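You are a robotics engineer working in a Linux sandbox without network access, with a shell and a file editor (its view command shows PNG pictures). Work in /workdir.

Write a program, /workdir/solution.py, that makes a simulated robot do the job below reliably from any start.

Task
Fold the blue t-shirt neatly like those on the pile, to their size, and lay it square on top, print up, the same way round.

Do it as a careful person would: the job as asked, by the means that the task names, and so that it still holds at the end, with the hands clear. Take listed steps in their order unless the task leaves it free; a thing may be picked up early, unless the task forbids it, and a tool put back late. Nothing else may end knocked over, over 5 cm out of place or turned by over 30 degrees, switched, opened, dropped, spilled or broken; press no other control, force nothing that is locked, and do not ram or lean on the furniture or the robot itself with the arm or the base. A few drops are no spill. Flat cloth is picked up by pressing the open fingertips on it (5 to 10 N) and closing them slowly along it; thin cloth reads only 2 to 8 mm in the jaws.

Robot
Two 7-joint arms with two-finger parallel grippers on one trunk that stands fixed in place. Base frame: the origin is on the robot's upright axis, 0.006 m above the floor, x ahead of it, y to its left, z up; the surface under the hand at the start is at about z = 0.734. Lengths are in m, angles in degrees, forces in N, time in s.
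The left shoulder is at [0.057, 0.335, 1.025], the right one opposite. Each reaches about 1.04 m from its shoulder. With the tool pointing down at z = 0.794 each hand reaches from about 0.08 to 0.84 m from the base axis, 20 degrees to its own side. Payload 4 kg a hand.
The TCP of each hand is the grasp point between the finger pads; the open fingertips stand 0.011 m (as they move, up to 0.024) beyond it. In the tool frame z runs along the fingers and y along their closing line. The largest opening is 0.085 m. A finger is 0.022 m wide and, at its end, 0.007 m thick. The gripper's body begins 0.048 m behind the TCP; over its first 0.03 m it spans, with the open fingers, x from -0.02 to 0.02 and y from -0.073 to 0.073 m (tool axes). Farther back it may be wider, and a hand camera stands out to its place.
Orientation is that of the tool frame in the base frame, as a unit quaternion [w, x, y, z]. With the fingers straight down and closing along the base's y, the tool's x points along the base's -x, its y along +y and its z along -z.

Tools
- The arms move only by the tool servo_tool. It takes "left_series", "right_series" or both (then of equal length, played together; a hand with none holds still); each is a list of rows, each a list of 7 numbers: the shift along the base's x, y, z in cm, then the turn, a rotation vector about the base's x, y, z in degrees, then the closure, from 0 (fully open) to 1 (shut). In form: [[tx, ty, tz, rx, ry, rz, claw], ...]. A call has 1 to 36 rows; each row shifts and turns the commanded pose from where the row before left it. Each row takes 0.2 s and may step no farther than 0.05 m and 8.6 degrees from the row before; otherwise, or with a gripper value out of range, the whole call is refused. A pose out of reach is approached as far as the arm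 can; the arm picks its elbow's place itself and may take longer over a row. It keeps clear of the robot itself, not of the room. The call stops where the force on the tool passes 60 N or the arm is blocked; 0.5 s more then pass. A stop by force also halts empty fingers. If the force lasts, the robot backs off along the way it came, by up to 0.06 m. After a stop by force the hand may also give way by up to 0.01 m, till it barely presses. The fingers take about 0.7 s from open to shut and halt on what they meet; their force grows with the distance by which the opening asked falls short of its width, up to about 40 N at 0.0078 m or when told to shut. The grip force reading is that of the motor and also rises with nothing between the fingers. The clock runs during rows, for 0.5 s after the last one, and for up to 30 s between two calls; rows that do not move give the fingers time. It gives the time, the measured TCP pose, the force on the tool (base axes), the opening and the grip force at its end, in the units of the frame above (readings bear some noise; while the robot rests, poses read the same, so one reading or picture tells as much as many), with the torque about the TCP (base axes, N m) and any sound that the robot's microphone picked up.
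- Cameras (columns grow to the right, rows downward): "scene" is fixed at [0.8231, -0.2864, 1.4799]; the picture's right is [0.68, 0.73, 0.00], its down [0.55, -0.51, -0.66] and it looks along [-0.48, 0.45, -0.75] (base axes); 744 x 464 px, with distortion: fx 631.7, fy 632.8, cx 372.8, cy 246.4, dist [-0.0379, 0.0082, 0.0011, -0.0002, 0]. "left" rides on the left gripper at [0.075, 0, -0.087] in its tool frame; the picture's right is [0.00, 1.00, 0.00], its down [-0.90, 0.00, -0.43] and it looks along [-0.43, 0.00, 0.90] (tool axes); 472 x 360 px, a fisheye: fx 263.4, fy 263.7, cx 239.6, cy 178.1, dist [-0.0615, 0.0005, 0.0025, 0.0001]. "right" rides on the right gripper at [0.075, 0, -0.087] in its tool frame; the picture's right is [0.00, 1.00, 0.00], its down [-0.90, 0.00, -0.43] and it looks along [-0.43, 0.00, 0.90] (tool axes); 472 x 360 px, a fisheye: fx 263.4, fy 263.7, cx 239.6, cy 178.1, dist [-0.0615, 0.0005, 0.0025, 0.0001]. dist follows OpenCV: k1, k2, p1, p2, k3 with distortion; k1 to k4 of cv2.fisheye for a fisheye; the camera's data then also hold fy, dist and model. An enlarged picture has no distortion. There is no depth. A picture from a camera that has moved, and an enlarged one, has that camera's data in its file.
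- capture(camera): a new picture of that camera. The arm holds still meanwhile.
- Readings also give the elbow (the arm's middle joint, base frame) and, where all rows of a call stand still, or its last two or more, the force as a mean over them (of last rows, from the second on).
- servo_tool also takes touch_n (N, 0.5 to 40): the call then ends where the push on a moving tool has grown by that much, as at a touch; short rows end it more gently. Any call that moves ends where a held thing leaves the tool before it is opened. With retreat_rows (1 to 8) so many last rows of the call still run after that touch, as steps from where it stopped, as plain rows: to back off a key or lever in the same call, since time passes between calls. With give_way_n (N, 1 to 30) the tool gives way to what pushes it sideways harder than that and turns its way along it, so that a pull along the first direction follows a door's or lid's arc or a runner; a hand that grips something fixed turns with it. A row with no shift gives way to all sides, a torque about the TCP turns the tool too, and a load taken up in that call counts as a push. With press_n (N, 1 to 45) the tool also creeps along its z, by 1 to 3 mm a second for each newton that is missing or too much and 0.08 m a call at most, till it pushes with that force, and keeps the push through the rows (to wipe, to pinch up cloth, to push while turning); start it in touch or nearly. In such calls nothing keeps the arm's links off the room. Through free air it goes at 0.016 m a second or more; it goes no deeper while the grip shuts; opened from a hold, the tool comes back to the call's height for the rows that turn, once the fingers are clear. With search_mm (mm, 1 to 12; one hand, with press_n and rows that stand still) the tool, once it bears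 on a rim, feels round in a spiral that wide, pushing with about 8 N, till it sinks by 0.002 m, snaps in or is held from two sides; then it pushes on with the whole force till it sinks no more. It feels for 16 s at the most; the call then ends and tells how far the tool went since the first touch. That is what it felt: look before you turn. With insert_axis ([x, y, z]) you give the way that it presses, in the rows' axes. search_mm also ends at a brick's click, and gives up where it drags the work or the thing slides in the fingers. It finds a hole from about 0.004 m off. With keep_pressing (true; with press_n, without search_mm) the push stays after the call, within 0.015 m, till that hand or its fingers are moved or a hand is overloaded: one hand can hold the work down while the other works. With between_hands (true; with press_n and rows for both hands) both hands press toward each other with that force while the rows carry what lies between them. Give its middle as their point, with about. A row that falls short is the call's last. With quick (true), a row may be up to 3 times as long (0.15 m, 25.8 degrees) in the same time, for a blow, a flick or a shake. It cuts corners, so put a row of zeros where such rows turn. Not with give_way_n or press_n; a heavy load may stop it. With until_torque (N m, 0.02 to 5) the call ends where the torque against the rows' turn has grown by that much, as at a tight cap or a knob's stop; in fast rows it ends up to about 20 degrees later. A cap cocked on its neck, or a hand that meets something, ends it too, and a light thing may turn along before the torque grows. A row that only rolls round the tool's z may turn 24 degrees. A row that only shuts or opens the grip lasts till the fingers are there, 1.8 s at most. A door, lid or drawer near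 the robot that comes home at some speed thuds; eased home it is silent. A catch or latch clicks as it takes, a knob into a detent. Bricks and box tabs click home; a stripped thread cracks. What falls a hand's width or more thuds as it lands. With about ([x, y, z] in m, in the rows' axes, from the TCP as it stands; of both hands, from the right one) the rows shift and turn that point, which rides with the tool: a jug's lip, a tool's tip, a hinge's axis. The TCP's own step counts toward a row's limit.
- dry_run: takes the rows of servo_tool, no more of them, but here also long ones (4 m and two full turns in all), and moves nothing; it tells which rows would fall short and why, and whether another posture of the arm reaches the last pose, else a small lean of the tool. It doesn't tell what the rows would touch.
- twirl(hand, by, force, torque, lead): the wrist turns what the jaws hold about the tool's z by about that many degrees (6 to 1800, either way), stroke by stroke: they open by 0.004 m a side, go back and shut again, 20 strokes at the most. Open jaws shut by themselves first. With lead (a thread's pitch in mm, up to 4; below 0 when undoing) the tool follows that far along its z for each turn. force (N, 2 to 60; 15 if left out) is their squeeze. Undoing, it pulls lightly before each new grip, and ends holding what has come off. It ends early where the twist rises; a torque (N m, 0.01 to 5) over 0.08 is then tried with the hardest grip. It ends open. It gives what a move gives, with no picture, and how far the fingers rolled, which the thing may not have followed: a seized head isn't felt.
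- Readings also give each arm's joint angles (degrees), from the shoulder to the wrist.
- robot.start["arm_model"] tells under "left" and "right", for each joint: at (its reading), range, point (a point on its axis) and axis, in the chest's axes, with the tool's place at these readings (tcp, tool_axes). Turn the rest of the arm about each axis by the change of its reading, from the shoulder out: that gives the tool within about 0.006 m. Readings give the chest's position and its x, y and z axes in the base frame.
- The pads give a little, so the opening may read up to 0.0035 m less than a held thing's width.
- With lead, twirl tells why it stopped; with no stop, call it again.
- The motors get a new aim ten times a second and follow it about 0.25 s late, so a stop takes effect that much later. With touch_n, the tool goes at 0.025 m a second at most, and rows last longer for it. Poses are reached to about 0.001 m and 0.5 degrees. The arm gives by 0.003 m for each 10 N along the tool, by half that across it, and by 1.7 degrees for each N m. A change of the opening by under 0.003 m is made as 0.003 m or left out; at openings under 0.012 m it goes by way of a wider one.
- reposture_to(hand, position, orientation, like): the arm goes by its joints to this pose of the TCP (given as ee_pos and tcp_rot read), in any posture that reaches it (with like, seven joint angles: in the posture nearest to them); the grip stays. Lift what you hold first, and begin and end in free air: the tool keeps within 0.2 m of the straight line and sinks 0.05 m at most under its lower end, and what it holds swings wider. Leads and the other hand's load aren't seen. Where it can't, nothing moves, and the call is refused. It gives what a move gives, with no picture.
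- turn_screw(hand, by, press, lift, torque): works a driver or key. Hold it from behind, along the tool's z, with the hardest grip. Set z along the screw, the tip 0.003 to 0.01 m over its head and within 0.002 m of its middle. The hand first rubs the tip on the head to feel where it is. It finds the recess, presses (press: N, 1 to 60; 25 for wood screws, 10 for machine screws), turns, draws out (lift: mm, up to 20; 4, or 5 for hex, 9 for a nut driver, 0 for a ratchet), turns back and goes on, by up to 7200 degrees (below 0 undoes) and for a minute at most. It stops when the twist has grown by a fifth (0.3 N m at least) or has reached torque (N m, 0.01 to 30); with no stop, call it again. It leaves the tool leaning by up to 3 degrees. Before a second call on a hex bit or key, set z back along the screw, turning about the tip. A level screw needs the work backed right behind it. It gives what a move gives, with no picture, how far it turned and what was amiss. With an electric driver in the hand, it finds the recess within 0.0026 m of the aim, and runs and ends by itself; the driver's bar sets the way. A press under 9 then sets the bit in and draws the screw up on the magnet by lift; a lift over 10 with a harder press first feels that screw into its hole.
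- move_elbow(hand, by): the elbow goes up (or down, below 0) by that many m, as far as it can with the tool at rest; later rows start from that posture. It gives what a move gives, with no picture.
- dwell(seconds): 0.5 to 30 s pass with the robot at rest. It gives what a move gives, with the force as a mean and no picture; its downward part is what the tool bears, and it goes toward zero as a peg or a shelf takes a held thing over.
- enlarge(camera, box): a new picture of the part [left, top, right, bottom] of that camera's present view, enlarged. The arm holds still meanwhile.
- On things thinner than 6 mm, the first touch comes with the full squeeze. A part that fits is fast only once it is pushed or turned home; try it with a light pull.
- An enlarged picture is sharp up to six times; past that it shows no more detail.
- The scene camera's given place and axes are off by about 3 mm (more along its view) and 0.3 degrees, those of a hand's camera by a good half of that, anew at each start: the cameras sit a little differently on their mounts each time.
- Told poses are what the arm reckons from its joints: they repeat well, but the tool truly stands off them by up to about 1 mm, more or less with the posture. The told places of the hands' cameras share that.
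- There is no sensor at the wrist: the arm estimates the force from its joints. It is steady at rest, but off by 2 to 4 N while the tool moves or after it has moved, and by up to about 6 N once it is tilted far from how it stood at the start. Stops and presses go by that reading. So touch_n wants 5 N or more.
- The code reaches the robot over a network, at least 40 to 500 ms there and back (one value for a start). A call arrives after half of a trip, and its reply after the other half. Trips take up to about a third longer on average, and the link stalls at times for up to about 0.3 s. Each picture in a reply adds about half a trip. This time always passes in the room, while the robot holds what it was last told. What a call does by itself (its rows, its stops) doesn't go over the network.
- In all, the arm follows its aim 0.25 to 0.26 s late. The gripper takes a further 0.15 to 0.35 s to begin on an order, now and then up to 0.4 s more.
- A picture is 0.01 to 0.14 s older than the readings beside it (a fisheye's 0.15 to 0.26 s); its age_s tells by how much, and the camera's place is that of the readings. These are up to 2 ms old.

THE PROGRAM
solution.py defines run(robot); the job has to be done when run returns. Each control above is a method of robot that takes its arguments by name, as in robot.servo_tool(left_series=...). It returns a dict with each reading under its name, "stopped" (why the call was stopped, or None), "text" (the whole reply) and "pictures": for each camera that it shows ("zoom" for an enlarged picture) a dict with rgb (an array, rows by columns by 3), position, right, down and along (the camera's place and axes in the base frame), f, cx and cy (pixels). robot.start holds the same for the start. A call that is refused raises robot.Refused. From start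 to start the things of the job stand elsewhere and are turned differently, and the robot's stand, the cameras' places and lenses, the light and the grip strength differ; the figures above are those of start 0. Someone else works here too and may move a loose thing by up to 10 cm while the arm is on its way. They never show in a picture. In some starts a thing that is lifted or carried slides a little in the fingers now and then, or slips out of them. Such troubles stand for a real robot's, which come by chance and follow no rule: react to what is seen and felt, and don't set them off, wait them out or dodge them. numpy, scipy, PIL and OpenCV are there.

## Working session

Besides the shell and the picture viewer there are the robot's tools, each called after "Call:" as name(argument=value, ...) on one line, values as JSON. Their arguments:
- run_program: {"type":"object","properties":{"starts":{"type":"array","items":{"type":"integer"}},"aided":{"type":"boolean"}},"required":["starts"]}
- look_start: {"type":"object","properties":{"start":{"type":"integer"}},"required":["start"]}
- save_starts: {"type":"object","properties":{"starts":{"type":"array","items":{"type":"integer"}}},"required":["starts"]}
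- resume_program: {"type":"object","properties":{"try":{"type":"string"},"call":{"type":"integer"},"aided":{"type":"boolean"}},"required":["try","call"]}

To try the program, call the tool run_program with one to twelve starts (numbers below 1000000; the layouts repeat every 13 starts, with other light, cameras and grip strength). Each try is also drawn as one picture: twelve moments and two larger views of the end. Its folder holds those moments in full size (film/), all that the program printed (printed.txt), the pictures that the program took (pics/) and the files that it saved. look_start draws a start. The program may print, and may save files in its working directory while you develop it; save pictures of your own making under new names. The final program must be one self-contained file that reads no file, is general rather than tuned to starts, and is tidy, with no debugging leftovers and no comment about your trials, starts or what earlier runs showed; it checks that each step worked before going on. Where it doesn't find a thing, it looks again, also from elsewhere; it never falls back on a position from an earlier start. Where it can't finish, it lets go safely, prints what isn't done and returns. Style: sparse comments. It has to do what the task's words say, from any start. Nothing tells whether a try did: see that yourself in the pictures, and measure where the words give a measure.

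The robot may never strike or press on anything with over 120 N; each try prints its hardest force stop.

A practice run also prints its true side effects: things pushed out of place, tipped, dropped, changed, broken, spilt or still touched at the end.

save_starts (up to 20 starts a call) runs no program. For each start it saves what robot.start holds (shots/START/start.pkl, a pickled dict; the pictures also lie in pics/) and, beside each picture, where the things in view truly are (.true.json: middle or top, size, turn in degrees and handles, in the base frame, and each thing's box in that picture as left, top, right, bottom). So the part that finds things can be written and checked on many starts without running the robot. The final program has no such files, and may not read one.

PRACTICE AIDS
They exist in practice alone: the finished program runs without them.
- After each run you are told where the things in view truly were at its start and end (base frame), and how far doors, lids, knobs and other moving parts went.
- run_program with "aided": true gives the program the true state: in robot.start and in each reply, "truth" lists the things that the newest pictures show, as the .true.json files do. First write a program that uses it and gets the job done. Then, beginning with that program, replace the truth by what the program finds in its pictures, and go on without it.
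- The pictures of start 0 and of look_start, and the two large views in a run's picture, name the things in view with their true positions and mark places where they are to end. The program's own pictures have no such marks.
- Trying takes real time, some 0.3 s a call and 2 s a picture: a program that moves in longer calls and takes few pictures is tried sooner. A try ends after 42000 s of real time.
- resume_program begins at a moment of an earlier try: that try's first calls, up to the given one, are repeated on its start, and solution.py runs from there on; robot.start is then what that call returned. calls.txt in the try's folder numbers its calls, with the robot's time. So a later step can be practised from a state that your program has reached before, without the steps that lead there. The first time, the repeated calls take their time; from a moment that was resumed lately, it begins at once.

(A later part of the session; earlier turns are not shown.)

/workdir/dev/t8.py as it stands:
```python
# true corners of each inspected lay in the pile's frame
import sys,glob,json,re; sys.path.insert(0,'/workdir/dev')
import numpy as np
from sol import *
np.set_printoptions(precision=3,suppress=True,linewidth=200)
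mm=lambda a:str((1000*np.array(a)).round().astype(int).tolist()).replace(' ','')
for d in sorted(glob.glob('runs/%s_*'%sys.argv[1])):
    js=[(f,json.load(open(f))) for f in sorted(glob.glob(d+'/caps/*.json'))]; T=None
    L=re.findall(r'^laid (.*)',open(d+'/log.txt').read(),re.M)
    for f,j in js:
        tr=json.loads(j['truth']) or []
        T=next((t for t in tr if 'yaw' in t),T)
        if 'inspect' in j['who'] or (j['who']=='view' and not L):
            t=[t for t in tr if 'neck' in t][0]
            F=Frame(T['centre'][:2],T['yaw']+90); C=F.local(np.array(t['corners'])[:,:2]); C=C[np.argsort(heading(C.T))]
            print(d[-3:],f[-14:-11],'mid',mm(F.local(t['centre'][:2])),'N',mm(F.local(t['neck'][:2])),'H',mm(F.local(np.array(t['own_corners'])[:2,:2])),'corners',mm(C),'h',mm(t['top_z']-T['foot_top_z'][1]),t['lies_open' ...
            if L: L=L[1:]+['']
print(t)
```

```bash
cd /workdir && sed -n 1,420p src/c_job.py
```

```text
# ---------------------------------------------------------------- the job

ATTEMPTS = 5
AWKWARD = 1000                        # a plan that costs more is not carried out
V = dict(long=0.003, pull=0.012, land=0.017, wipe=0.065, ahead=0.008, pin=0.062, lift=0.08, sdip=12, sbite=0.035, shorts=[0, 0.06, 0.1, 0.14, 0.17, 0.2], far=1.15)  # dev


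def require(condition, complaint):
    if not condition:
        raise Failure(complaint)


def fold_track(start, end, land, tilt, fetched=None, skew=0, **grip):
    """An edge carried over in an arc, after being dragged to its start if it is fetched from elsewhere."""
    out, t = unit(start - end), np.linspace(0, np.pi, 7)
    share = (1 - np.cos(t)) / 2 * 0.6 + 0.4 * t / np.pi
    points = np.c_[start + share[:, None] * (end - start), 0.4 * dist(start, end) * np.sin(t) + land * share]
    if fetched is not None:
        points = np.vstack([np.r_[fetched, 0], np.r_[fetched, 0.008], np.r_[start, 0.012], points[1:]])
        share = np.r_[0, 0, share]
    return Track(points, heading(out) + skew, turn=-2 * skew * share, tilt=np.outer(tilt * share, out), edge=True,
                 away=np.r_[-0.035 * towards(heading(out) - skew), 0.002], **grip)


class Job:
    def __init__(self, robot):
        self.rig = Rig(robot)
        self.rest = {h: np.array([0.38, 0.2 * SIDE[h], 1.27, 180, 25, 0, 0]) for h in HANDS}
        self.table = self.pile = self.bench = None
        self.top = 0.04               # nominal until the pile has been touched
        self.over_pile = False
        self.downhill = np.zeros(2)   # points to the part of the shirt that last hung lowest

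    def park(self):
        self.rig.travel(self.rest)
        for hand in HANDS:
            self.rig.raise_elbow(hand)

    def step_aside(self, hand):
        y = 0.55 if hand == "left" else -0.35
        self.rig.travel({hand: np.array([0.55, y, 1.25, 180, 25, -10 * SIDE[hand], 0])})

    # ------------------------------------------------------------ finding things

    def survey(self):
        """Finds the table, the pile and a bench: the free place where the shirt is worked on."""
        rig = self.rig
        for hand in sorted(HANDS, key=lambda h: SIDE[h] * rig.aim[h][1]):
            if not rig.reposture(hand, self.rest[hand]):
                rig.travel({hand: self.rest[hand]})
        rig.robot.dwell(seconds=0.5)
        views = [rig.view(h) for h in HANDS]
        self.table = rig.table = Table(views)
        for view in itertools.chain(views[::-1], map(rig.view, ["scene"])):
            found = view.garments(self.table.mask)
            piles = [p for p in map(Parcel, found) if area(p.motif) > 0.003 and p.fullness > 0.7]
            if piles:
                break
        require(piles, "the pile was not found")
        self.pile = max(piles, key=lambda p: area(p.motif))
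        free = places(grow(self.table.mask, -0.07) & ~grow(np.any(found, 0), 0.13))
        rig.z = rig.feel("left", free[np.argmin(dist(free, [0.5, 0.2]))], 0.04)
        self.locate_pile()
        self.top = rig.feel("right", self.pile.origin, 0.08) - rig.z

    def choose_bench(self):
        low = self.table.local(self.pile.rim)[:, 1].max()
        v = min(max(self.table.local([0.6, 0])[1], low + 0.28), self.table.left - 0.32)
        u = max(0.265, 0.52 - self.table.world([0, v])[0])
        self.bench = Frame(self.table.world([u, v]), self.table.angle)
        self.rest["left"][:2] = 0.49, max(self.bench.origin[1], 0.08)
        self.rest["left"][4] = 37 + heading([0.63, self.bench.origin[0] - 0.78])
        self.rest["right"][:2] = 0.5, min(self.rest["left"][1] - 0.33, -0.12)
        self.park()

    def parcel_at(self, hand, xy, height, roughly=None):
        """A folded shirt seen from above; if it isn't where expected, it is sought from higher up."""
        self.step_aside(OTHER[hand])
        for distance in (0.3, 0.45, 0.3):
            found = self.rig.look(hand, xy, height, distance).garments(grow(self.table.mask, 0.02))
            if found:
                parcel = Parcel(min(found, key=lambda g: dist(places(g).mean(0), xy)), roughly)
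                if dist(parcel.origin, xy) < 0.06:
                    return parcel
                xy = parcel.origin
        raise Failure("no folded shirt is in view")

    def locate_pile(self):
        pile = self.parcel_at("right", self.pile.origin, self.top - 0.012)
        print("pile", np.r_[self.top, pile.origin, pile.angle, pile.length, pile.width, pile.fullness])  # dev
        if pile.motif.any() and pile.fullness > 0.85:
            self.pile = pile
        return self.pile is pile

    def find(self, height=0.005):
        """The shirt's patch, from the first camera that shows all of it."""
        parts = []
        for camera in ("left", "right", "scene"):
            view = self.rig.view(camera, height)
            eye = np.array(view.pic["position"])
            hidden = fill(eye[:2] + (self.pile.rim - eye[:2]) * (eye[2] - view.z) / (eye[2] - self.rig.z - self.top))
            for patch in view.garments(grow(self.table.mask, 0.04) & ~grow(self.pile.mask | hidden, 0.015))[:1]:
                if area(grow(patch, 0.004) & ~view.seen) < 0.0002:
                    return patch
                parts.append(patch)
        require(parts, "the shirt was not found")
        return max(parts, key=area)

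    def pinchable(self, points):
        return (grow(self.table.mask, 0.006) & ~grow(self.pile.mask, 0.028))[cells(points)]

    # ------------------------------------------------------------ spreading

    def plan_trail(self, hand, point, out, centre):
        """Up from a point over the shirt's centre, then down along the bench."""
        path = np.array([[0, 0.18, 0.58], [-0.05, 0.23, 0.5], [-0.06, 0.1, 0.36], [-0.05, -0.08, 0.17],
                         [-0.035, -0.18, 0.04], [-0.03, -0.21, 0.008]])
        points = np.vstack([point, np.r_[(point[:2] + centre) / 2, point[2] + 0.15], np.r_[centre, point[2] + 0.42],
                            np.c_[self.bench.world(path[:, :2]), path[:, 2]]])
        turn = wrap(self.bench.angle - 90 - heading(out)) * np.clip(np.arange(len(points)) / 2 - 0.5, 0, 1)
        self.step_aside(OTHER[hand])
        cost, steps = self.rig.plan([Track(points, heading(out) + 90, turn=turn)], [hand])
        print("trail", hand, round(cost))  # dev
        return steps

    def trail(self, steps, first=2):
        self.rig.follow(steps, first, 5, 0.35)
        self.over_pile, self.downhill = False, self.bench.y
        self.rig.shake(steps, 4)
        self.rig.follow(steps, 5, speed=0.35)
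        self.rig.release(steps)
        self.park()

    def draw_out(self, shirt):
        """Hang the shirt from a sleeve or else a sharp tip that hung low, and trail it along the bench."""
        rim = shirt.rim
        merit = sharpness(rim, 4) + shirt.sharpness + 600 * dist(rim, shirt.centre) + 1000 * rim @ self.downhill
        merit += 5000 * self.pinchable(rim)
        for side in shirt.clear_sides():
            merit += 1000 * (dist(rim, shirt.corners(side)[1][0]) < 0.01)
        out = normals(rim, 8)[merit.argmax()]
        xy = rim[merit.argmax()] - 0.016 * out
        hand = "left" if dist(xy, self.rig.arms["left"].shoulder[:2]) < 0.9 or xy[1] > 0 else "right"
        steps = self.plan_trail(hand, np.r_[xy, 0], out, shirt.centre)
        self.rig.pinch(steps)
        self.trail(steps)

    def path_over_edge(self, goal, drop, low):
        """Rows of distance, height and slope of the cloth: down past the table's edge and in over it."""
        edge = -self.table.local(goal)[0]
        out = max(edge - 0.07, 0.2 - goal[0])
        return np.array([[edge + 0.12, drop + 0.11, 90], [out, drop + 0.05, 90], [out, low, 90],
                         [edge + 0.1, 0.75 * low, 50], [-0.06, 0.04, 10], [0, 0.008, 0]])

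    def spread(self, grips, facing, ends, path, spare, edge):
        """Hang the shirt from two points and lay these on `ends`. Tells whether the arms could do that."""
        rig, frame = self.rig, Frame(np.mean(ends, 0), self.bench.angle)
        middle, line, aim = np.mean(grips, 0), grips[0] - grips[1], frame.local(ends)
        swing = wrap(heading(frame.y * aim[0, 1]) - heading(line))
        turn = (swing + wrap(2 * (frame.angle - facing - swing)) / 2) * np.r_[0, 0, 0.3, 0.65, np.ones(len(path))]
        tracks = []
        for side, grip, (ahead, aside) in zip((1, -1), grips, aim):
            points = [np.r_[grip, 0]]
            for share, height in ((0, 0.1), (0.3, 0.45 * path[0, 1]), (0.65, 0.72 * path[0, 1])):
                centre = middle + share * (frame.world([path[0, 0], 0]) - middle)
                half = (1 - share) * dist(line, 0) / 2 + share * abs(aside)
                points.append(np.r_[centre + side * half * towards(heading(line) + share * swing),
                                    height + share * ahead])
            for x, height, slope in path:
                x, height = np.array([x, height]) + ahead * towards(slope)
                points.append(np.r_[frame.world([x, aside]), height])
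            tilt = np.r_[np.zeros(len(points) - 3), 15, 25, 30][:, None] * -frame.x
            tracks.append(Track(points, facing, spare, turn, tilt, edge=edge, away=np.r_[0.03 * frame.x, 0.003]))
        cost, steps = rig.plan(tracks)
        print("spread", round(cost), list(steps), self.pinchable(grips))  # dev
        if cost > AWKWARD or not self.pinchable(grips).all():
            return False
        self.downhill = -frame.x
        rig.pinch(steps)
        rig.follow(steps, 2, 6, 0.3)
        rig.shake(steps, 5)
        rig.follow(steps, 6)
        rig.release(steps)
        self.park()
        return True

    def spread_by_ends(self, shirt):
        rim, bonus = shirt.rim, 0.0003 * shirt.sharpness
        spans = dist(rim[:, None], rim)
        ends = sorted(np.unravel_index((spans + bonus + bonus[:, None]).argmax(), spans.shape), key=lambda i: -rim[i, 1])
        grips = rim[ends] - 0.016 * normals(rim, 8)[ends]
        goals = self.bench.world([0.09, 0.03] + np.outer([0.5, -0.5], [0, dist(*grips) + 0.015]))
        return spans.max() > 0.38 and self.spread(grips, heading(grips[0] - grips[1]) - 90, goals,
                                                  self.path_over_edge(goals.mean(0), 0.28, 0.12), 40, False)

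    def spread_by_side(self, shirt, side):
        """Hang the shirt from one side and lay that side far, with the collar to the right."""
        goals = self.bench.world([[0.14, 0.2], [0.215, -0.118]])
        return shirt.x[1] < 0.25 and self.spread(shirt.world(shirt.grips(side)), heading(side * shirt.y), goals,
                                                 self.path_over_edge(goals.mean(0), 0.42, 0.22), 15, True)

    def flatten(self):
        """Spreads the shirt until it lies flat on its print."""
        was_open = by_ends = False
        for count in range(16):
            shirt = Shirt(self.find())
            print("shirt", round(shirt.openness, 2), round(shirt.merit(shirt), 2), shirt.print_up, shirt.clear_sides(), round(shirt.angle))  # dev
            if was_open and not shirt.print_up and shirt.merit(shirt) > (0.88 if count < 10 else 0.8):
                return shirt
            sides = shirt.clear_sides()
            by_side = any(self.spread_by_side(shirt, side) for side in sides)
            by_ends = not sides and not by_ends and self.spread_by_ends(shirt)
            was_open = by_side and shirt.openness > 0.8
            if not by_side and not by_ends:
                self.draw_out(shirt)
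        raise Failure("the shirt could not be spread flat")

    # ------------------------------------------------------------ folding

    def fold(self, tracks, hands=None, closure=HALF):
        cost, steps = self.rig.plan(tracks, hands)
        print("work", round(cost))  # dev
        require(cost < AWKWARD, "a fold is out of reach")
        self.rig.pinch(steps, closure)
        self.rig.follow(steps, speed=0.15)
        self.rig.release(steps, 0.68)
        self.park()

    def fold_side(self, shirt, side, crease, lands, berth=None):
        """The crease is given as slope and offset; with a berth, the shirt is first dragged there by its edge."""
        starts = shirt.grips(side)
        beyond = np.array([-0.006, 0.004] if berth else [0.003, -0.006])
        ends = np.c_[starts[:, 0], 2 * np.polyval(crease, starts[:, 0]) - starts[:, 1] - side * beyond]
        self.fold([fold_track(*(berth or shirt).world([start, end]), land, 30, berth and shirt.world(start),
                              spare=15, play=30) for start, end, land in zip(starts, ends, lands)], closure=0.52)

    def berth(self, shirt):
        """Where both hands reach both ends of the shirt: along the table's edge, close to the pile."""
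        middle = shirt.world([NECK[0] / 2, 0])
        drag = min(self.table.local(middle)[0] - 0.135, middle[0] - 0.5)
        if drag < 0.03:
            return None
        berth = Frame(middle - drag * self.table.x + NECK[0] / 2 * self.table.y, self.table.angle - 90)
        room = berth.local(self.pile.rim)[:, 0].min() - NECK[0] - 0.05
        return Frame(berth.world([np.clip(min(room, berth.origin[1] - 0.22), 0, 0.45 * drag), 0]), berth.angle)

    def fold_sides(self, shirt):
        """Folds both sides in, to a strip as wide as the pile."""
        near, width = -int(np.sign(shirt.y[0])), self.pile.width
        before = self.berth(shirt) or shirt  # dev
        print("berth", np.r_[shirt.local(before.origin), before.angle - shirt.angle])  # dev
        self.fold_side(shirt, near, [0, near * width / 2], (0.009, 0.012), self.berth(shirt))
        shirt = Shirt(self.find())
        p = shirt.local(shirt.rim)
        p = p[(abs(p[:, 0] - 0.2) < 0.16) & (near * p[:, 1] > 0)]
        require(len(p) > 50 and near * shirt.y[0] < 0, "the first side is not folded in")
        crease = np.polyfit(*p.T, 1)
        print("crease", np.r_[before.local(shirt.origin), wrap(shirt.angle - before.angle), np.polyval(crease, [0, 0.4]), np.abs(near * p[:, 1] - width / 2).max()])  # dev
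        require(np.abs(near * p[:, 1] - width / 2).max() < 0.03, "the first side is not folded straight")
        self.fold_side(shirt, -near, crease - [0, near * width], (0.01, 0.017))
        strip = Parcel(self.find(0.008), shirt.angle)
        print("strip", np.r_[wrap(strip.angle - shirt.angle), strip.length, strip.width, strip.fullness])  # dev
        require(abs(strip.width - width) < 0.02 and abs(strip.length - NECK[0]) < 0.03 and strip.fullness > 0.84,
                "the sides are not folded to the pile's width")
        return strip

    def fold_in_half(self, strip):
        """Folds the hem up to the shoulders, to the pile's length."""
        p, length = strip.local(strip.rim), self.pile.length + V["long"]
        crease, tracks = strip.length / 2 - length, []
        for rank, side in ((2, 1), (1, -1)):
            hem = np.median(p[(p[:, 0] < 0) & (abs(side * p[:, 1] - 0.05) < 0.025), 0])
            edge = np.median(p[(abs(p[:, 0] - hem - 0.035) < 0.018) & (side * p[:, 1] > 0), 1])
            # Far from its shoulder the right hand must lean, and so takes its corner on the slant.
            reach = dist(strip.world([hem, edge]), self.rig.arms["right"].shoulder[:2])
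            far = np.interp(reach, [0.68, 0.76], [0, 1]) * (rank == 1)
            start = np.array([hem + 0.028 - 0.004 * far, edge - side * (0.016 + 0.008 * far)])
            end = start * [-1, 1] + [2 * crease - V["pull"], 0]
            tracks.append(fold_track(*strip.world([start, end]), 0.014, 15, skew=30 * far,
                                     spare=5, play=20, dip=7 - 4 * far, rank=rank))
        self.fold(tracks, HANDS)
        parcel = self.parcel_at("left", strip.world([crease + length / 2, 0]), 0.012, strip.angle)
        print("parcel", strip.local(parcel.origin) - [crease + length / 2, 0], round(wrap(parcel.angle - strip.angle), 1), np.array([parcel.length, parcel.width, parcel.fullness]))  # dev
        self.check_size(parcel)
        return parcel

    def check_size(self, parcel):
        require(abs(parcel.length - self.pile.length) < 0.022 and abs(parcel.width - self.pile.width) < 0.02
                and parcel.fullness > 0.85, "the shirt is not folded to the pile's size")

    # ------------------------------------------------------------ stacking

    def plan_carry(self, parcel, bite, goal, height, short):
        """Up, round, down before the goal and on over it. What the left hand falls short, the right one drags."""
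        front, hang, half = parcel.length / 2 - bite, parcel.length - bite, parcel.width / 2 - 0.021
        drag = short * unit(front * goal.x - half * goal.y)
        # The first pinch draws cloth to its side; the goal and the second pinch allow for that.
        goal = Frame(goal.world([0, -0.005]) - drag, goal.angle + 2.5)
        up = [np.r_[parcel.world([front - x * hang, 0]), z * hang]
              for x, z in ((0, 0), (0.05, 0.35), (0.3, 0.8), (0.45, 1.5))]
        down = [np.r_[goal.world([front - x * hang, 0]), height + V["land"] + z * hang]
                for x, z in ((1.1, 1.25), (1.1, 0.82), (0.75, 0.68), (0.35, 0.42), (0.08, 0.17), (0, 0))]
        middle = np.vstack([up, np.linspace(up[-1], down[0], 4)[1:-1], down])
        turn = wrap(goal.angle - parcel.angle + 180) * np.r_[np.zeros(len(up)), 1 / 3, 2 / 3, np.ones(len(down))]
        tilt = np.r_[np.zeros(len(middle) - 4), 6, 12, 17, 20]
        aside = np.c_[half * towards(parcel.angle + 90 + turn).T, 0 * turn]
        left, right, wipe = middle - aside, middle + aside, np.r_[V["wipe"] * goal.x, 0.002]
        right[0, :2] -= 0.005 * parcel.y
        if short:
            left[-2:] -= np.r_[0.005 * goal.y, np.interp(short, [0.03, 0.12], [0, 0.8 * height])]
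            left = np.vstack([left, left[-1] + wipe + np.outer([0, CLEAR, CLEAR], UP)])
            right = np.vstack([right, right[-1] + np.outer([0, 0, 1], np.r_[drag, 0])])
            turn, tilt = np.pad(turn, (0, 3), "edge"), np.r_[tilt, 20, 20, 10]
        return self.rig.plan([Track(points, parcel.angle, 5, turn, np.outer(tilt, -goal.x), play=12, edge=True, dip=7,
                                    away=wipe, rank=rank) for rank, points in ((1, left), (2, right))], HANDS)

    def turn_over(self, parcel, goal, height, shorts):
        """Takes both shoulders with the hem on them and lays the shirt print up on the goal, if that is in reach."""
        rig = self.rig
        bite = np.clip(2 * parcel.length - NECK[0] + 0.028, 0.062, 0.078)
        for short in shorts:
            cost, steps = self.plan_carry(parcel, bite, goal, height, short)
            print("stack", round(cost), round(bite, 3), short)  # dev
            if cost < 300:
                break
        else:
            return False
        print(*[f" {h} " + " ".join(f"{y:.0f}({l[0]:.0f},{l[1]:.0f})" for _, y, l, *_ in s) + "\n" for h, s in steps.items()], end="")  # dev
        rig.pinch(steps, 1 - (bite + 0.006) / (2 * JAW), thick=True)
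        self.over_pile = goal is self.pile
        rig.follow(steps, 3, 9, 0.18)
        rig.follow(steps, 9, 14, 0.15)
        if short:
            rig.release({"left": steps.pop("left")[:16]}, 0.68)
            rig.follow(steps, 14, speed=0.08)
        rig.release(steps, 0.68)
        self.park()
        return True

    def beside_pile(self):
        """A place on the table that both hands reach."""
        place = Frame(self.pile.world([0, self.pile.width + 0.09]), self.pile.angle)
        edge = self.table.local(place.world(self.pile.local(self.pile.rim)))[:, 0].min()
        return Frame(place.origin + over(0.035, edge) * self.table.x, place.angle)

    def pull_onto_pile(self, parcel):
        """One hand takes the folded shirt by the middle of its side."""
        rig, pile = self.rig, self.pile
        grip, level = np.array([0, V["sbite"] - parcel.width / 2]), self.top + V["land"]
        start, end = parcel.world(grip), pile.world(grip)
        points = [np.r_[start, 0], np.r_[start + 0.015 * parcel.y, 0.06], np.r_[start, self.top + V["lift"]],
                  np.r_[end + 0.15 * pile.y, self.top + V["lift"]], np.r_[end + 0.012 * pile.y, level + 0.03], np.r_[end, level]]
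        turn = wrap(pile.angle - parcel.angle) * np.array([0, 0, 0, 1, 1, 1])
        cost, steps = rig.plan([Track(points, parcel.angle - 90, 5, turn, play=12, edge=True, dip=V["sdip"],
                                      away=np.r_[-0.04 * pile.y, 0.004])], ["right"])
        print("pull", round(cost), *[f"\n {h} " + " ".join(f"{y:.0f}({l[0]:.0f},{l[1]:.0f})" for _, y, l, *_ in s) for h, s in steps.items()])  # dev
        require(cost < AWKWARD, "the pile is out of reach")
        rig.pinch(steps, 1 - (V["sbite"] + 0.02) / (2 * JAW), thick=True)
        self.over_pile = True
        rig.follow(steps, speed=0.12)
        rig.release(steps, 0.68)

    def stack(self, parcel):
        require(self.locate_pile(), "the pile is not clear")
        self.park()
        if not self.turn_over(parcel, self.pile, self.top, V["shorts"]):
            place = self.beside_pile()
            require(self.turn_over(parcel, place, -0.004, [0]), "the pile is out of reach")
            parcel = self.parcel_at("right", place.origin, 0.012, place.angle)
            print("parcel", place.local(parcel.origin), round(wrap(parcel.angle - place.angle), 1), np.array([parcel.length, parcel.width, parcel.fullness]))  # dev
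            self.check_size(parcel)
            self.pull_onto_pile(parcel)

    def inspect(self):
        pile = self.pile
        laid = self.parcel_at("right", pile.origin, self.top + 0.012, pile.angle)
        overhang = (np.abs(pile.local(laid.rim)) - [pile.length / 2, pile.width / 2]).max()
        fit, angle, shift = pile.compare(laid)
        print("laid", np.r_[overhang, fit, angle, shift])  # dev
        self.park()
        require(fit > 0.88, "the print does not show smoothly on top")
        require(overhang < 0.021 and abs(angle) < 8 and np.abs(shift).max() < 0.022, "the shirt is not square on the pile")

    # ------------------------------------------------------------ starting over

    def put_down(self):
        """Leaves what is held, on the bench unless it lies already, and brings the hands to rest."""
        rig = self.rig
        carrier = next((h for h in HANDS if rig.holds(h) and rig.aim[h][2] > rig.z + 0.15), None)
        rig.move([{h: rig.shifted(h, closure=min(rig.aim[h][6], 0.65)) for h in HANDS if h != carrier}])
        rise = over(rig.z + 0.22, min(rig.aim[h][2] for h in HANDS))
        rig.part({h: rig.shifted(h, rise * (rig.aim[h][2] < rig.z + 0.4) * UP) for h in HANDS})
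        if carrier:
            xy = rig.aim[carrier][:2]
            self.trail(self.plan_trail(carrier, np.r_[xy, 0], -self.bench.y, self.bench.origin), 3)
        self.park()

    def take_back(self):
        """Lifts the shirt off the pile, where it is felt to lie."""
        self.step_aside("left")
        for xy in self.pile.world([[0.06, 0.03], [0.05, -0.04], [-0.04, 0.03]]):
            height = self.rig.feel("right", xy, self.top + 0.07) - self.rig.z
            print("felt", height - self.top)  # dev
            if height > self.top + 0.002:
                steps = self.plan_trail("right", np.r_[xy, height], self.pile.x, xy - 0.05 * self.pile.x)
                self.rig.pinch(steps)
                self.trail(steps)
                break
        self.over_pile = False

    def attempt(self):
        if self.bench is None:
            self.survey()
        if self.over_pile:
            self.take_back()
        self.locate_pile()
        self.choose_bench()
        self.stack(self.fold_in_half(self.fold_sides(self.flatten())))
        self.inspect()
```

```bash
cd /workdir && sed -n 421,900p src/c_job.py; cat build.sh; cat dev/e6.py
```

```text
def run(robot):
    job = Job(robot)
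    for _ in range(ATTEMPTS):
        try:
            return job.attempt()
        except (Failure, robot.Refused) as trouble:
            reason = str(trouble)
            print("FAILED", reason)  # dev
        try:
            job.put_down()
        except (Failure, robot.Refused):
            job.rig.move([{h: job.rig.shifted(h, closure=HALF) for h in HANDS}])
    print(f"Not done: the shirt does not lie neatly folded on the pile ({reason}).")
#!/bin/bash
# build.sh [experiment file]: joins src/*.py (and an experiment) into solution.py
cd /workdir; python3 - "$@" <<'PY'
import sys,glob
parts=[open(f).read().strip('\n') for f in sorted(glob.glob('src/[a-z]_*.py'))]
s='\n\n\n'.join(parts)+'\n'; open('dev/sol.py','w').write(s)
if len(sys.argv)>1:
    s+='\n\n'+open('dev/common.py').read()+open(sys.argv[1]).read()+'''

def run(robot):
    import sys,traceback; sys.path.insert(0,'/workdir/dev')
    from hook import Logged
    robot=Logged(robot); job=robot.job=Job(robot)
    try: experiment(job,robot.num,robot)
    except Exception as e:
        traceback.print_exc(file=sys.stdout); print(repr(e)[:200],file=robot.out)
'''
compile(s,'solution.py','exec'); open('solution.py','w').write(s)
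PY
def fake_run(job):
    import solution; solution.require=lambda c,m: None
    job.survey(); job.locate_pile(); job.choose_bench(); B=job.bench
    job.spread_by_ends(Shirt(fill(B.world([[-0.13,0.21],[0,0.15],[0,-0.1],[-0.03,-0.24],[-0.13,-0.1]]))))
    F=Frame(B.world([0.0,0.21]),B.angle-90); shirt=Shirt(fill(F.world(PATTERN)))
    print('side',job.spread_by_side(shirt,shirt.clear_sides()[0])); F=job.berth(shirt) or F
    job.find=lambda height=0:fill(F.world(np.clip(PATTERN,[-1,-0.092],[1,0.092 if height else 1])))
    def parcel_at(hand,xy,height,roughly=None):
        job.step_aside(OTHER[hand]); job.rig.look(hand,xy,height)
        if roughly is None: return job.pile
        return Parcel(fill(Frame(xy,roughly).world(np.array([[1,1],[-1,1],[-1,-1],[1,-1]])*[0.114,0.092])),roughly)
    job.parcel_at=parcel_at
    job.stack(job.fold_in_half(job.fold_sides(shirt))); job.inspect(); job.put_down(); job.top-=0.02; job.take_back()
def experiment(job,n,robot):
    if 'fake' in vars(robot): return fake_run(job)
    k=n%13; j=n//13%6
    if j<3: V.update(shorts=[0],sdip=[7,4,7][j],sbite=[0.035,0.035,0.055][j],lift=[0.04,0.04,0.03][j])
    print(V)
    try: job.attempt()
    except Failure as e: print('FAILED',e); print('FAILED',e,file=robot.out)
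    job.step_aside('left'); job.rig.look('right',job.pile.origin+[-0.1,0.06],job.top+0.02); job.rig.view('scene')
```

```bash
cd /workdir && ls runs | tail -30; python3 dev/t8.py 020; python3 dev/fin.py 020 270 352 353 357 360 363; ls runs/020_start356 runs/020_start356/caps; cat runs/020_start356/printed.txt; cat dev/t9.py; cat dev/hook.py
```

```text
017_start310
017_start311
017_start317
017_start322
017_start335
018_start338
018_start339
018_start341
018_start342
018_start344
018_start345
018_start346
018_start347
018_start348
018_start349
018_start350
018_start361
019_start350
020_start352
020_start353
020_start356
020_start357
020_start360
020_start363
020_start374
020_start387
020_start400
020_start413
020_start426
020_start439
352 140 mid [-11,4] N [93,23] H [[94,36],[88,-39]] corners [[-106,-93],[89,-93],[97,98],[-104,95]] h 34 0.28 [ 0.012  0.95   2.    -0.008  0.012]
353 141 mid [-12,0] N [96,10] H [[84,28],[69,-43]] corners [[-95,-103],[85,-88],[90,95],[-108,93]] h 37 0.27 [0.018 0.944 0.    0.    0.   ]
357 141 mid [-18,-1] N [88,7] H [[72,42],[71,-45]] corners [[-111,-94],[77,-95],[94,91],[-101,91]] h 42 0.27 [ 0.017  0.918  0.    -0.014  0.   ]
360 142 mid [-19,-3] N [85,10] H [[70,49],[84,-45]] corners [[-94,-106],[93,-92],[79,96],[-118,81]] h 37 0.28 [ 0.019  0.906  6.    -0.014 -0.008]
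363 141 mid [-5,3] N [100,0] H [[94,30],[90,-22]] corners [[-101,-89],[95,-90],[107,94],[-98,99]] h 34 0.27 [ 0.011  0.959 -3.     0.002  0.002]
374 143 mid [-64,91] N [18,76] H [[53,107],[18,42]] corners [[24,-5],[72,143],[-138,189],[-144,15]] h 31 0.24 [ 0.087  0.794  6.    -0.022 -0.024]
387 142 mid [-56,87] N [48,75] H [[41,114],[30,34]] corners [[33,-15],[68,155],[-138,181],[-129,1]] h 28 0.25 [ 0.075  0.873 -4.     0.006 -0.006]
400 149 mid [-19,24] N [74,16] H [[97,69],[79,-2]] corners [[-109,-54],[61,-81],[102,107],[-95,125]] h 38 0.27 [ 0.014  0.846 -6.    -0.018 -0.002]
413 152 mid [-6,33] N [93,21] H [[102,61],[83,-12]] corners [[-103,-50],[73,-74],[117,109],[-78,139]] h 33 0.27 [  0.028   0.893 -10.     -0.008   0.014]
426 150 mid [-4,26] N [97,23] H [[90,59],[79,-19]] corners [[-98,-53],[86,-76],[107,108],[-72,132]] h 43 0.27 [  0.022   0.817 -14.      0.      0.   ]
439 142 mid [-59,80] N [36,81] H [[49,107],[35,58]] corners [[-129,-7],[32,-17],[76,131],[-134,179]] h 25 0.25 [ 0.071  0.862  2.     0.004 -0.006]
{'name': 'blue t-shirt', 'centre': [0.64, -0.681, 0.783], 'corners': [[0.526, -0.633, 0.765], [0.623, -0.792, 0.764], [0.767, -0.72, 0.8], [0.731, -0.57, 0.756]], 'top_z': 0.815, 'own_corners': [[0.72, -0.604, 0.789], [0.732, -0.653, 0.8], [0.647, -0.641, 0.762], [0.643, -0.713, 0.803]], 'lies_open': 0.25, 'neck': [0.722, -0.633, 0.802]}
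runs/020_start356:
calls.txt
caps
film
film.png
log.txt
pics
printed.txt
solution.py

runs/020_start356/caps:
004_left.json
004_left.png
005_right.json
005_right.png
006_scene.json
006_scene.png
FAILED the pile was not found
AttributeError("'NoneType' object has no attribute 'origin'")
import sys,glob,json,re; sys.path.insert(0,'/workdir/dev')
import numpy as np
from sol import *
from cam import load
np.set_printoptions(precision=3,suppress=True,linewidth=200)
for d in sorted(glob.glob('runs/%s_*'%sys.argv[1])):
    ps=[load(f) for f in sorted(glob.glob(d+'/caps/*.png'))]
    vs=[View(p,0.74) for p in ps[:2]]; T=Table(vs)
    P=[Parcel(g) for g in vs[1].garments(T.mask)]
    out=[d[-3:],' '.join('%.4f/%.2f'%(area(p.motif),p.fullness) for p in P)]
    c=max(P,key=lambda p:area(p.motif)).origin
    get=lambda p,dz,c:min(View(p,p['z']+dz).garments(grow(T.mask,0.02)),key=lambda g:dist(places(g).mean(0),c))
    pile=Parcel(get([p for p in ps if 'locate_pile' in p['who']][-1],0.025,c)); out.append('full %.2f'%pile.fullness)
    s=''
    for p in ps:
        if 'fold_in_half' not in p['who']: continue
        v=View(p,p['z']+0.005); g=v.garments(grow(T.mask,0.04)&~grow(pile.mask,0.04))[0]
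        old=bool(blobs(ndimage.binary_fill_holes(g)&~g,0.0002)); new=print_of(g).any()
        s+=('C' if area(grow(g,0.004)&~v.seen)>=0.0002 else '')+('.' if old==new else '!'+str(int(new)))
        if 'fold_in_half' in p['who']: S=Parcel(g,-90); s+=' strip %s'%np.r_[S.length,S.width,S.fullness]
    out.append(s)
    L=[p for p in ps if p['who'].startswith('look')]
    if len(L)==2:
        laid=Parcel(get(L[1],0.049,c),pile.angle); f,a,sh=pile.compare(laid)
        out.append(np.r_[(np.abs(pile.local(laid.rim))-[pile.length/2,pile.width/2]).max(),f,a,sh])
    print(*out,flush=True)
import os,sys,re,time,pickle,traceback
import numpy as np
class Logged:
    def __init__(s,robot):
        s.r=robot; s.start=dict(robot.start); s.Refused=robot.Refused; s.n=0; s.t0=time.time(); s.job=None; s.truth=robot.start.get('truth')
        if 'arm_model' not in s.start: s.start['arm_model']=pickle.load(open('/workdir/shots/2/start.pkl','rb'))['arm_model']
        s.num=int(re.search(r'start(\d+)',os.getcwd()).group(1)); s.out=sys.stdout
        sys.stdout=open('log.txt','w',buffering=1); np.set_printoptions(precision=3,suppress=True,linewidth=200); os.makedirs('caps',exist_ok=True)
    def __getattr__(s,name):
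        def call(**kw):
            who='/'.join(f.name for f in traceback.extract_stack()[:-1] if f.filename.endswith('solution.py') and f.name not in('run','go','move','<module>','<lambda>','experiment'))
            try: r=getattr(s.r,name)(**kw)
            except s.Refused as e:
                s.n+=1; print(f'#{s.n}',who,'REFUSED',e); raise
            s.n+=1
            if name=='capture':
                tr=r.get('truth'); s.truth=tr or s.truth
                import json; from PIL import Image
                p=r['pictures'][kw['camera']]; f=f"caps/{s.n:03d}_{kw['camera']}"
                Image.fromarray(p['rgb']).save(f+'.png')
                json.dump({**{k:(v.tolist() if hasattr(v,'tolist') else v) for k,v in p.items() if k!='rgb'},'truth':json.dumps(tr),'z':float(s.job.rig.z) if s.job else 0.74,'who':who},open(f+'.json','w'))
                print(f'#{s.n} cap',kw['camera'],who,*[(t['own_corners'],t['neck'],t['lies_open']) for t in tr or [] if 'neck' in t])
            elif 'left_ee_pos' in r:
                print(f"#{s.n} {who} t={r['clock']:.1f} real={time.time()-s.t0:.0f}",*[f"{h[0].upper()}{np.array(r[h+'_ee_pos'])} F{np.round(r[h+'_force']).astype(int)} w{r[h+'_gripper_width']*1000:.1f} g{r[h+'_grasp_force']:.0f} q{r[h+'_joint angles'][2]:.0f},{r[h+'_joint angles'][6]:.0f}" for h in('left','right') if h+'_series' in kw or kw.get('hand')==h],f"e{r['right_elbow'][1]:.2f}",r['stopped'] or '',*[f'{k}: {v}' for k,v in r.items() if 'reach' in k or 'sound' in k])
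            return r
        return call
```

View /workdir/v/m.png

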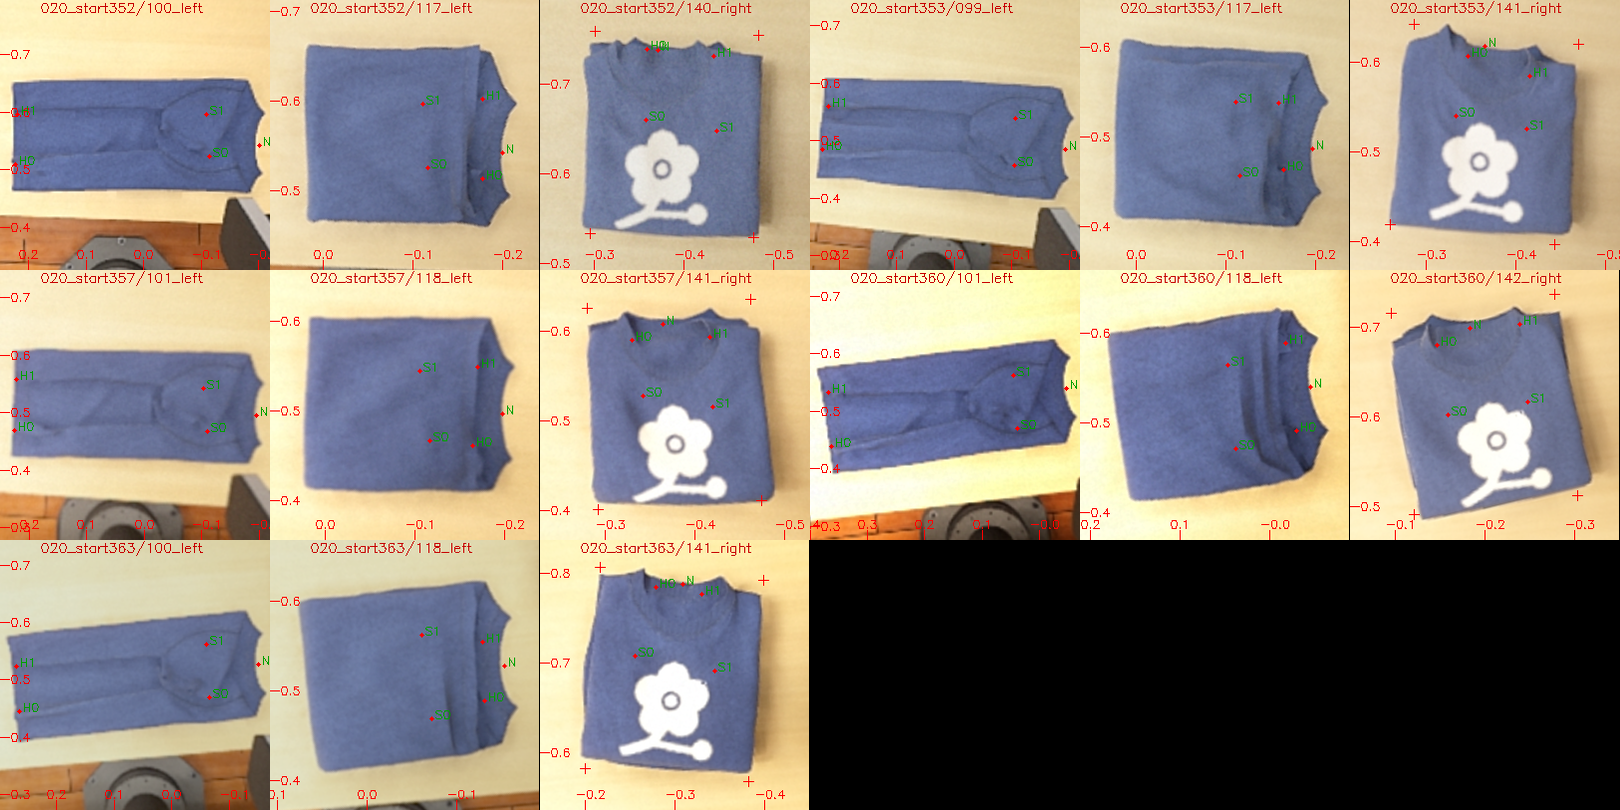

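```bash
cd /workdir && cat dev/fin.py dev/t8.py dev/top.py dev/seq.py dev/cam.py; python3 - <<'E'
from PIL import Image
import glob
fs=sorted(glob.glob('runs/020_start356/caps/*.png'))
ims=[Image.open(f) for f in fs]
W=sum(i.width for i in ims); m=Image.new('RGB',(W,464)); x=0
for i in ims: m.paste(i,(x,0)); x+=i.width
m.save('v/m.png')
E
```

```text
# fin.py RUN size [starts]: per attempt the strip, the parcel and the end
import sys,glob,json,os,re; sys.path.insert(0,'/workdir/dev')
import numpy as np, cv2
from top import top; from mont import mont
from sol import Frame
run,h=sys.argv[1],int(sys.argv[2])
S=sys.argv[3:] or sorted((d.split('start')[1] for d in glob.glob(f'/workdir/runs/{run}_start*')),key=int)
ims=[]
for s in S:
    d=f'/workdir/runs/{run}_start{s}'; fs=sorted(glob.glob(d+'/caps/*.png')); who=[json.load(open(f[:-4]+'.json'))['who'] for f in fs]
    P=np.array(re.findall(r'^pile \[(.*)\]',open(d+'/log.txt').read(),re.M)[-1].split(),float)
    for i,w in enumerate(who):
        if 'fold_in_half' not in w: continue
        row=[top(fs[i-1],0.235,0.47/h,dz=0.008),top(fs[i],0.15,0.3/h,dz=0.012)]
        for f,w2 in list(zip(fs,who))[i:i+4]:
            if 'inspect' in w2:
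                im=top(f,0.15,0.3/h,dz=0.05,c=P[1:3])
                for q in Frame(P[1:3],P[3]).world(np.array([[1,1],[-1,1],[-1,-1],[1,-1]])*P[4:6]/2):
                    cv2.drawMarker(im,tuple(((P[1:3]+0.15-q)[::-1]/(0.3/h)).astype(int).tolist()),(255,0,0),0,10)
                row.append(im); break
        ims+=row+[np.zeros((h,h,3),np.uint8)]*(3-len(row))
mont(ims,'/workdir/v/m.png',int(os.environ.get('C',6)),h)
# true corners of each inspected lay in the pile's frame
import sys,glob,json,re; sys.path.insert(0,'/workdir/dev')
import numpy as np
from sol import *
np.set_printoptions(precision=3,suppress=True,linewidth=200)
mm=lambda a:str((1000*np.array(a)).round().astype(int).tolist()).replace(' ','')
for d in sorted(glob.glob('runs/%s_*'%sys.argv[1])):
    js=[(f,json.load(open(f))) for f in sorted(glob.glob(d+'/caps/*.json'))]; T=None
    L=re.findall(r'^laid (.*)',open(d+'/log.txt').read(),re.M)
    for f,j in js:
        tr=json.loads(j['truth']) or []
        T=next((t for t in tr if 'yaw' in t),T)
        if 'inspect' in j['who'] or (j['who']=='view' and not L):
            t=[t for t in tr if 'neck' in t][0]
            F=Frame(T['centre'][:2],T['yaw']+90); C=F.local(np.array(t['corners'])[:,:2]); C=C[np.argsort(heading(C.T))]
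            print(d[-3:],f[-14:-11],'mid',mm(F.local(t['centre'][:2])),'N',mm(F.local(t['neck'][:2])),'H',mm(F.local(np.array(t['own_corners'])[:2,:2])),'corners',mm(C),'h',mm(t['top_z']-T['foot_top_z'][1]),t['lies_open'],L[0] if L else '')
            if L: L=L[1:]+['']
print(t)
# top.py cols size  files... : top views around the shirt with true keypoints
import sys,json; sys.path.insert(0,'/workdir/dev')
import numpy as np, cv2
from cam import *; from mont import mont
def top(f,half=0.36,res=0.0015,c=None,gain=True,dz=0.005):
    p=load(f); tr=[t for t in json.loads(p['truth']) or [] if 'neck' in t] if 'truth' in p else []
    if c is None:
        if 0: pass
        else:
            import sol
            v=sol.View(p,p['z']+dz); box=sol.fill([[0.2,-0.6],[1,-0.6],[1,0.7],[0.2,0.7]]); g=v.garments(box); c=sol.places(g[0]).mean(0) if g else np.array([0.6,0])
    k=dict(x0=c[0]-half,x1=c[0]+half,y0=c[1]-half,y1=c[1]+half,res=res)
    im=ortho(p,p['z']+dz,**k)
    if gain:
        b=(im[...,2].astype(int)-im[...,0]>8); m=np.median(im[...,2][b]) if b.any() else 100
        im=np.clip(255*(im/255.)**(np.log(150/255)/np.log(max(m,10)/255)),0,255).astype(np.uint8)
    for x in np.arange(np.ceil(k['x0']*10)/10,k['x1'],0.1): r=int((k['x1']-x)/res); im[r,:10]=(255,0,0); cv2.putText(im,f'{x:.1f}',(10,r+4),0,0.4,(255,0,0))
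    for y in np.arange(np.ceil(k['y0']*10)/10,k['y1'],0.1): q=min(int((k['y1']-y)/res),im.shape[1]-1); im[-10:,q]=(255,0,0); cv2.putText(im,f'{y:.1f}',(q-10,im.shape[0]-12),0,0.4,(255,0,0))
    for t in tr:
        for n,q in zip(['H0','H1','S0','S1','N'],t['own_corners']+[t['neck']]):
            u=(int((k['y1']-q[1])/res),int((k['x1']-q[0])/res)); cv2.circle(im,u,2,(255,0,0),-1); cv2.putText(im,n,(u[0]+3,u[1]),0,0.4,(0,160,0))
    cv2.putText(im,f.split('runs/')[-1].replace('caps/','')[:-4],(40,12),0,0.45,(200,0,0))
    return im
if __name__=='__main__':
    import os
    half=float(os.environ.get('H',0.36)); h=int(sys.argv[2])
    mont([top(f,half,2*half/h,dz=float(os.environ.get('DZ',0.005))) for f in sys.argv[3:]],'/workdir/v/m.png',int(sys.argv[1]),h)
# seq.py RUN size first last starts... : one row of top views per start (captures of find/look)
import sys,glob,json,os; sys.path.insert(0,'/workdir/dev')
import numpy as np
from top import top; from mont import mont
run,h,a,b=sys.argv[1],int(sys.argv[2]),sys.argv[3],sys.argv[4]; a=int(a); b=None if b=='e' else int(b)
S=sys.argv[5:] or sorted((d.split('start')[1] for d in glob.glob(f'/workdir/runs/{run}_start*')),key=int)
half=float(os.environ.get('H',0.3)); W=os.environ.get('W','find'); rows=[]
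import re
for s in S:
    fs=[f for f in sorted(glob.glob(f'/workdir/runs/{run}_start{s}/caps/*.png')) if 'scene' not in f and re.search(W,json.load(open(f[:-4]+'.json'))['who'])][a:b]
    rows.append([top(f,half,2*half/h,dz=float(os.environ.get('DZ',0.005))) for f in fs])
n=max(map(len,rows)); rows=[r for r in rows if r]
mont([im for r in rows for im in r+[np.zeros((h,h,3),np.uint8)]*(n-len(r))],'/workdir/v/m.png',int(os.environ.get('C',n)),h)
import numpy as np, cv2
def project(pic, P):
    P=np.asarray(P,float)
    d=P-np.asarray(pic['position'])
    x,y,z=d@np.asarray(pic['right']),d@np.asarray(pic['down']),d@np.asarray(pic['along'])
    k=pic.get('dist'); model=pic.get('model')
    if model=='fisheye':
        r=np.hypot(x,y)+1e-12; t=np.arctan2(r,z); t2=t*t
        s=t*(1+t2*(k[0]+t2*(k[1]+t2*(k[2]+t2*k[3]))))/r
        a,b=x*s,y*s
    else:
        z=np.maximum(z,1e-6); a,b=x/z,y/z
        if k is not None:
            r2=np.minimum(a*a+b*b,2); s=1+r2*(k[0]+r2*(k[1]+r2*k[4]))
            a,b=a*s+2*k[2]*a*b+k[3]*(r2+2*a*a),b*s+k[2]*(r2+2*b*b)+2*k[3]*a*b
    return np.stack([pic['f']*a+pic['cx'],pic.get('fy',pic['f'])*b+pic['cy']],-1)
def ortho(pic,z,x0=0.1,x1=1.3,y0=-0.9,y1=0.9,res=0.002):
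    xs=np.arange(x1,x0,-res); ys=np.arange(y1,y0,-res)
    X,Y=np.meshgrid(xs,ys,indexing='ij')
    uv=project(pic,np.stack([X,Y,np.full_like(X,z)],-1)).astype(np.float32)
    return cv2.remap(pic['rgb'],uv[...,0],uv[...,1],cv2.INTER_CUBIC)
def grid(im,x0=0.1,x1=1.3,y0=-0.9,y1=0.9,res=0.002,step=0.1):
    im=im.copy()
    for x in np.arange(np.ceil(x0/step)*step,x1,step):
        r=int(round((x1-x)/res)); im[r:r+1,::3]=(255,0,0); cv2.putText(im,f'{x:.2f}',(0,r),0,0.4,(0,255,0))
    for y in np.arange(np.ceil(y0/step)*step,y1,step):
        c=int(round((y1-y)/res)); im[::3,c:c+1]=(255,0,0); cv2.putText(im,f'{y:.2f}',(c,10),0,0.35,(0,255,0))
    return im
import json,glob
from PIL import Image
def load(f):
    d=json.load(open(f[:-4]+'.json')); d={k:(np.array(v) if isinstance(v,list) else v) for k,v in d.items()}
    d['rgb']=np.array(Image.open(f).convert('RGB')); return d
```

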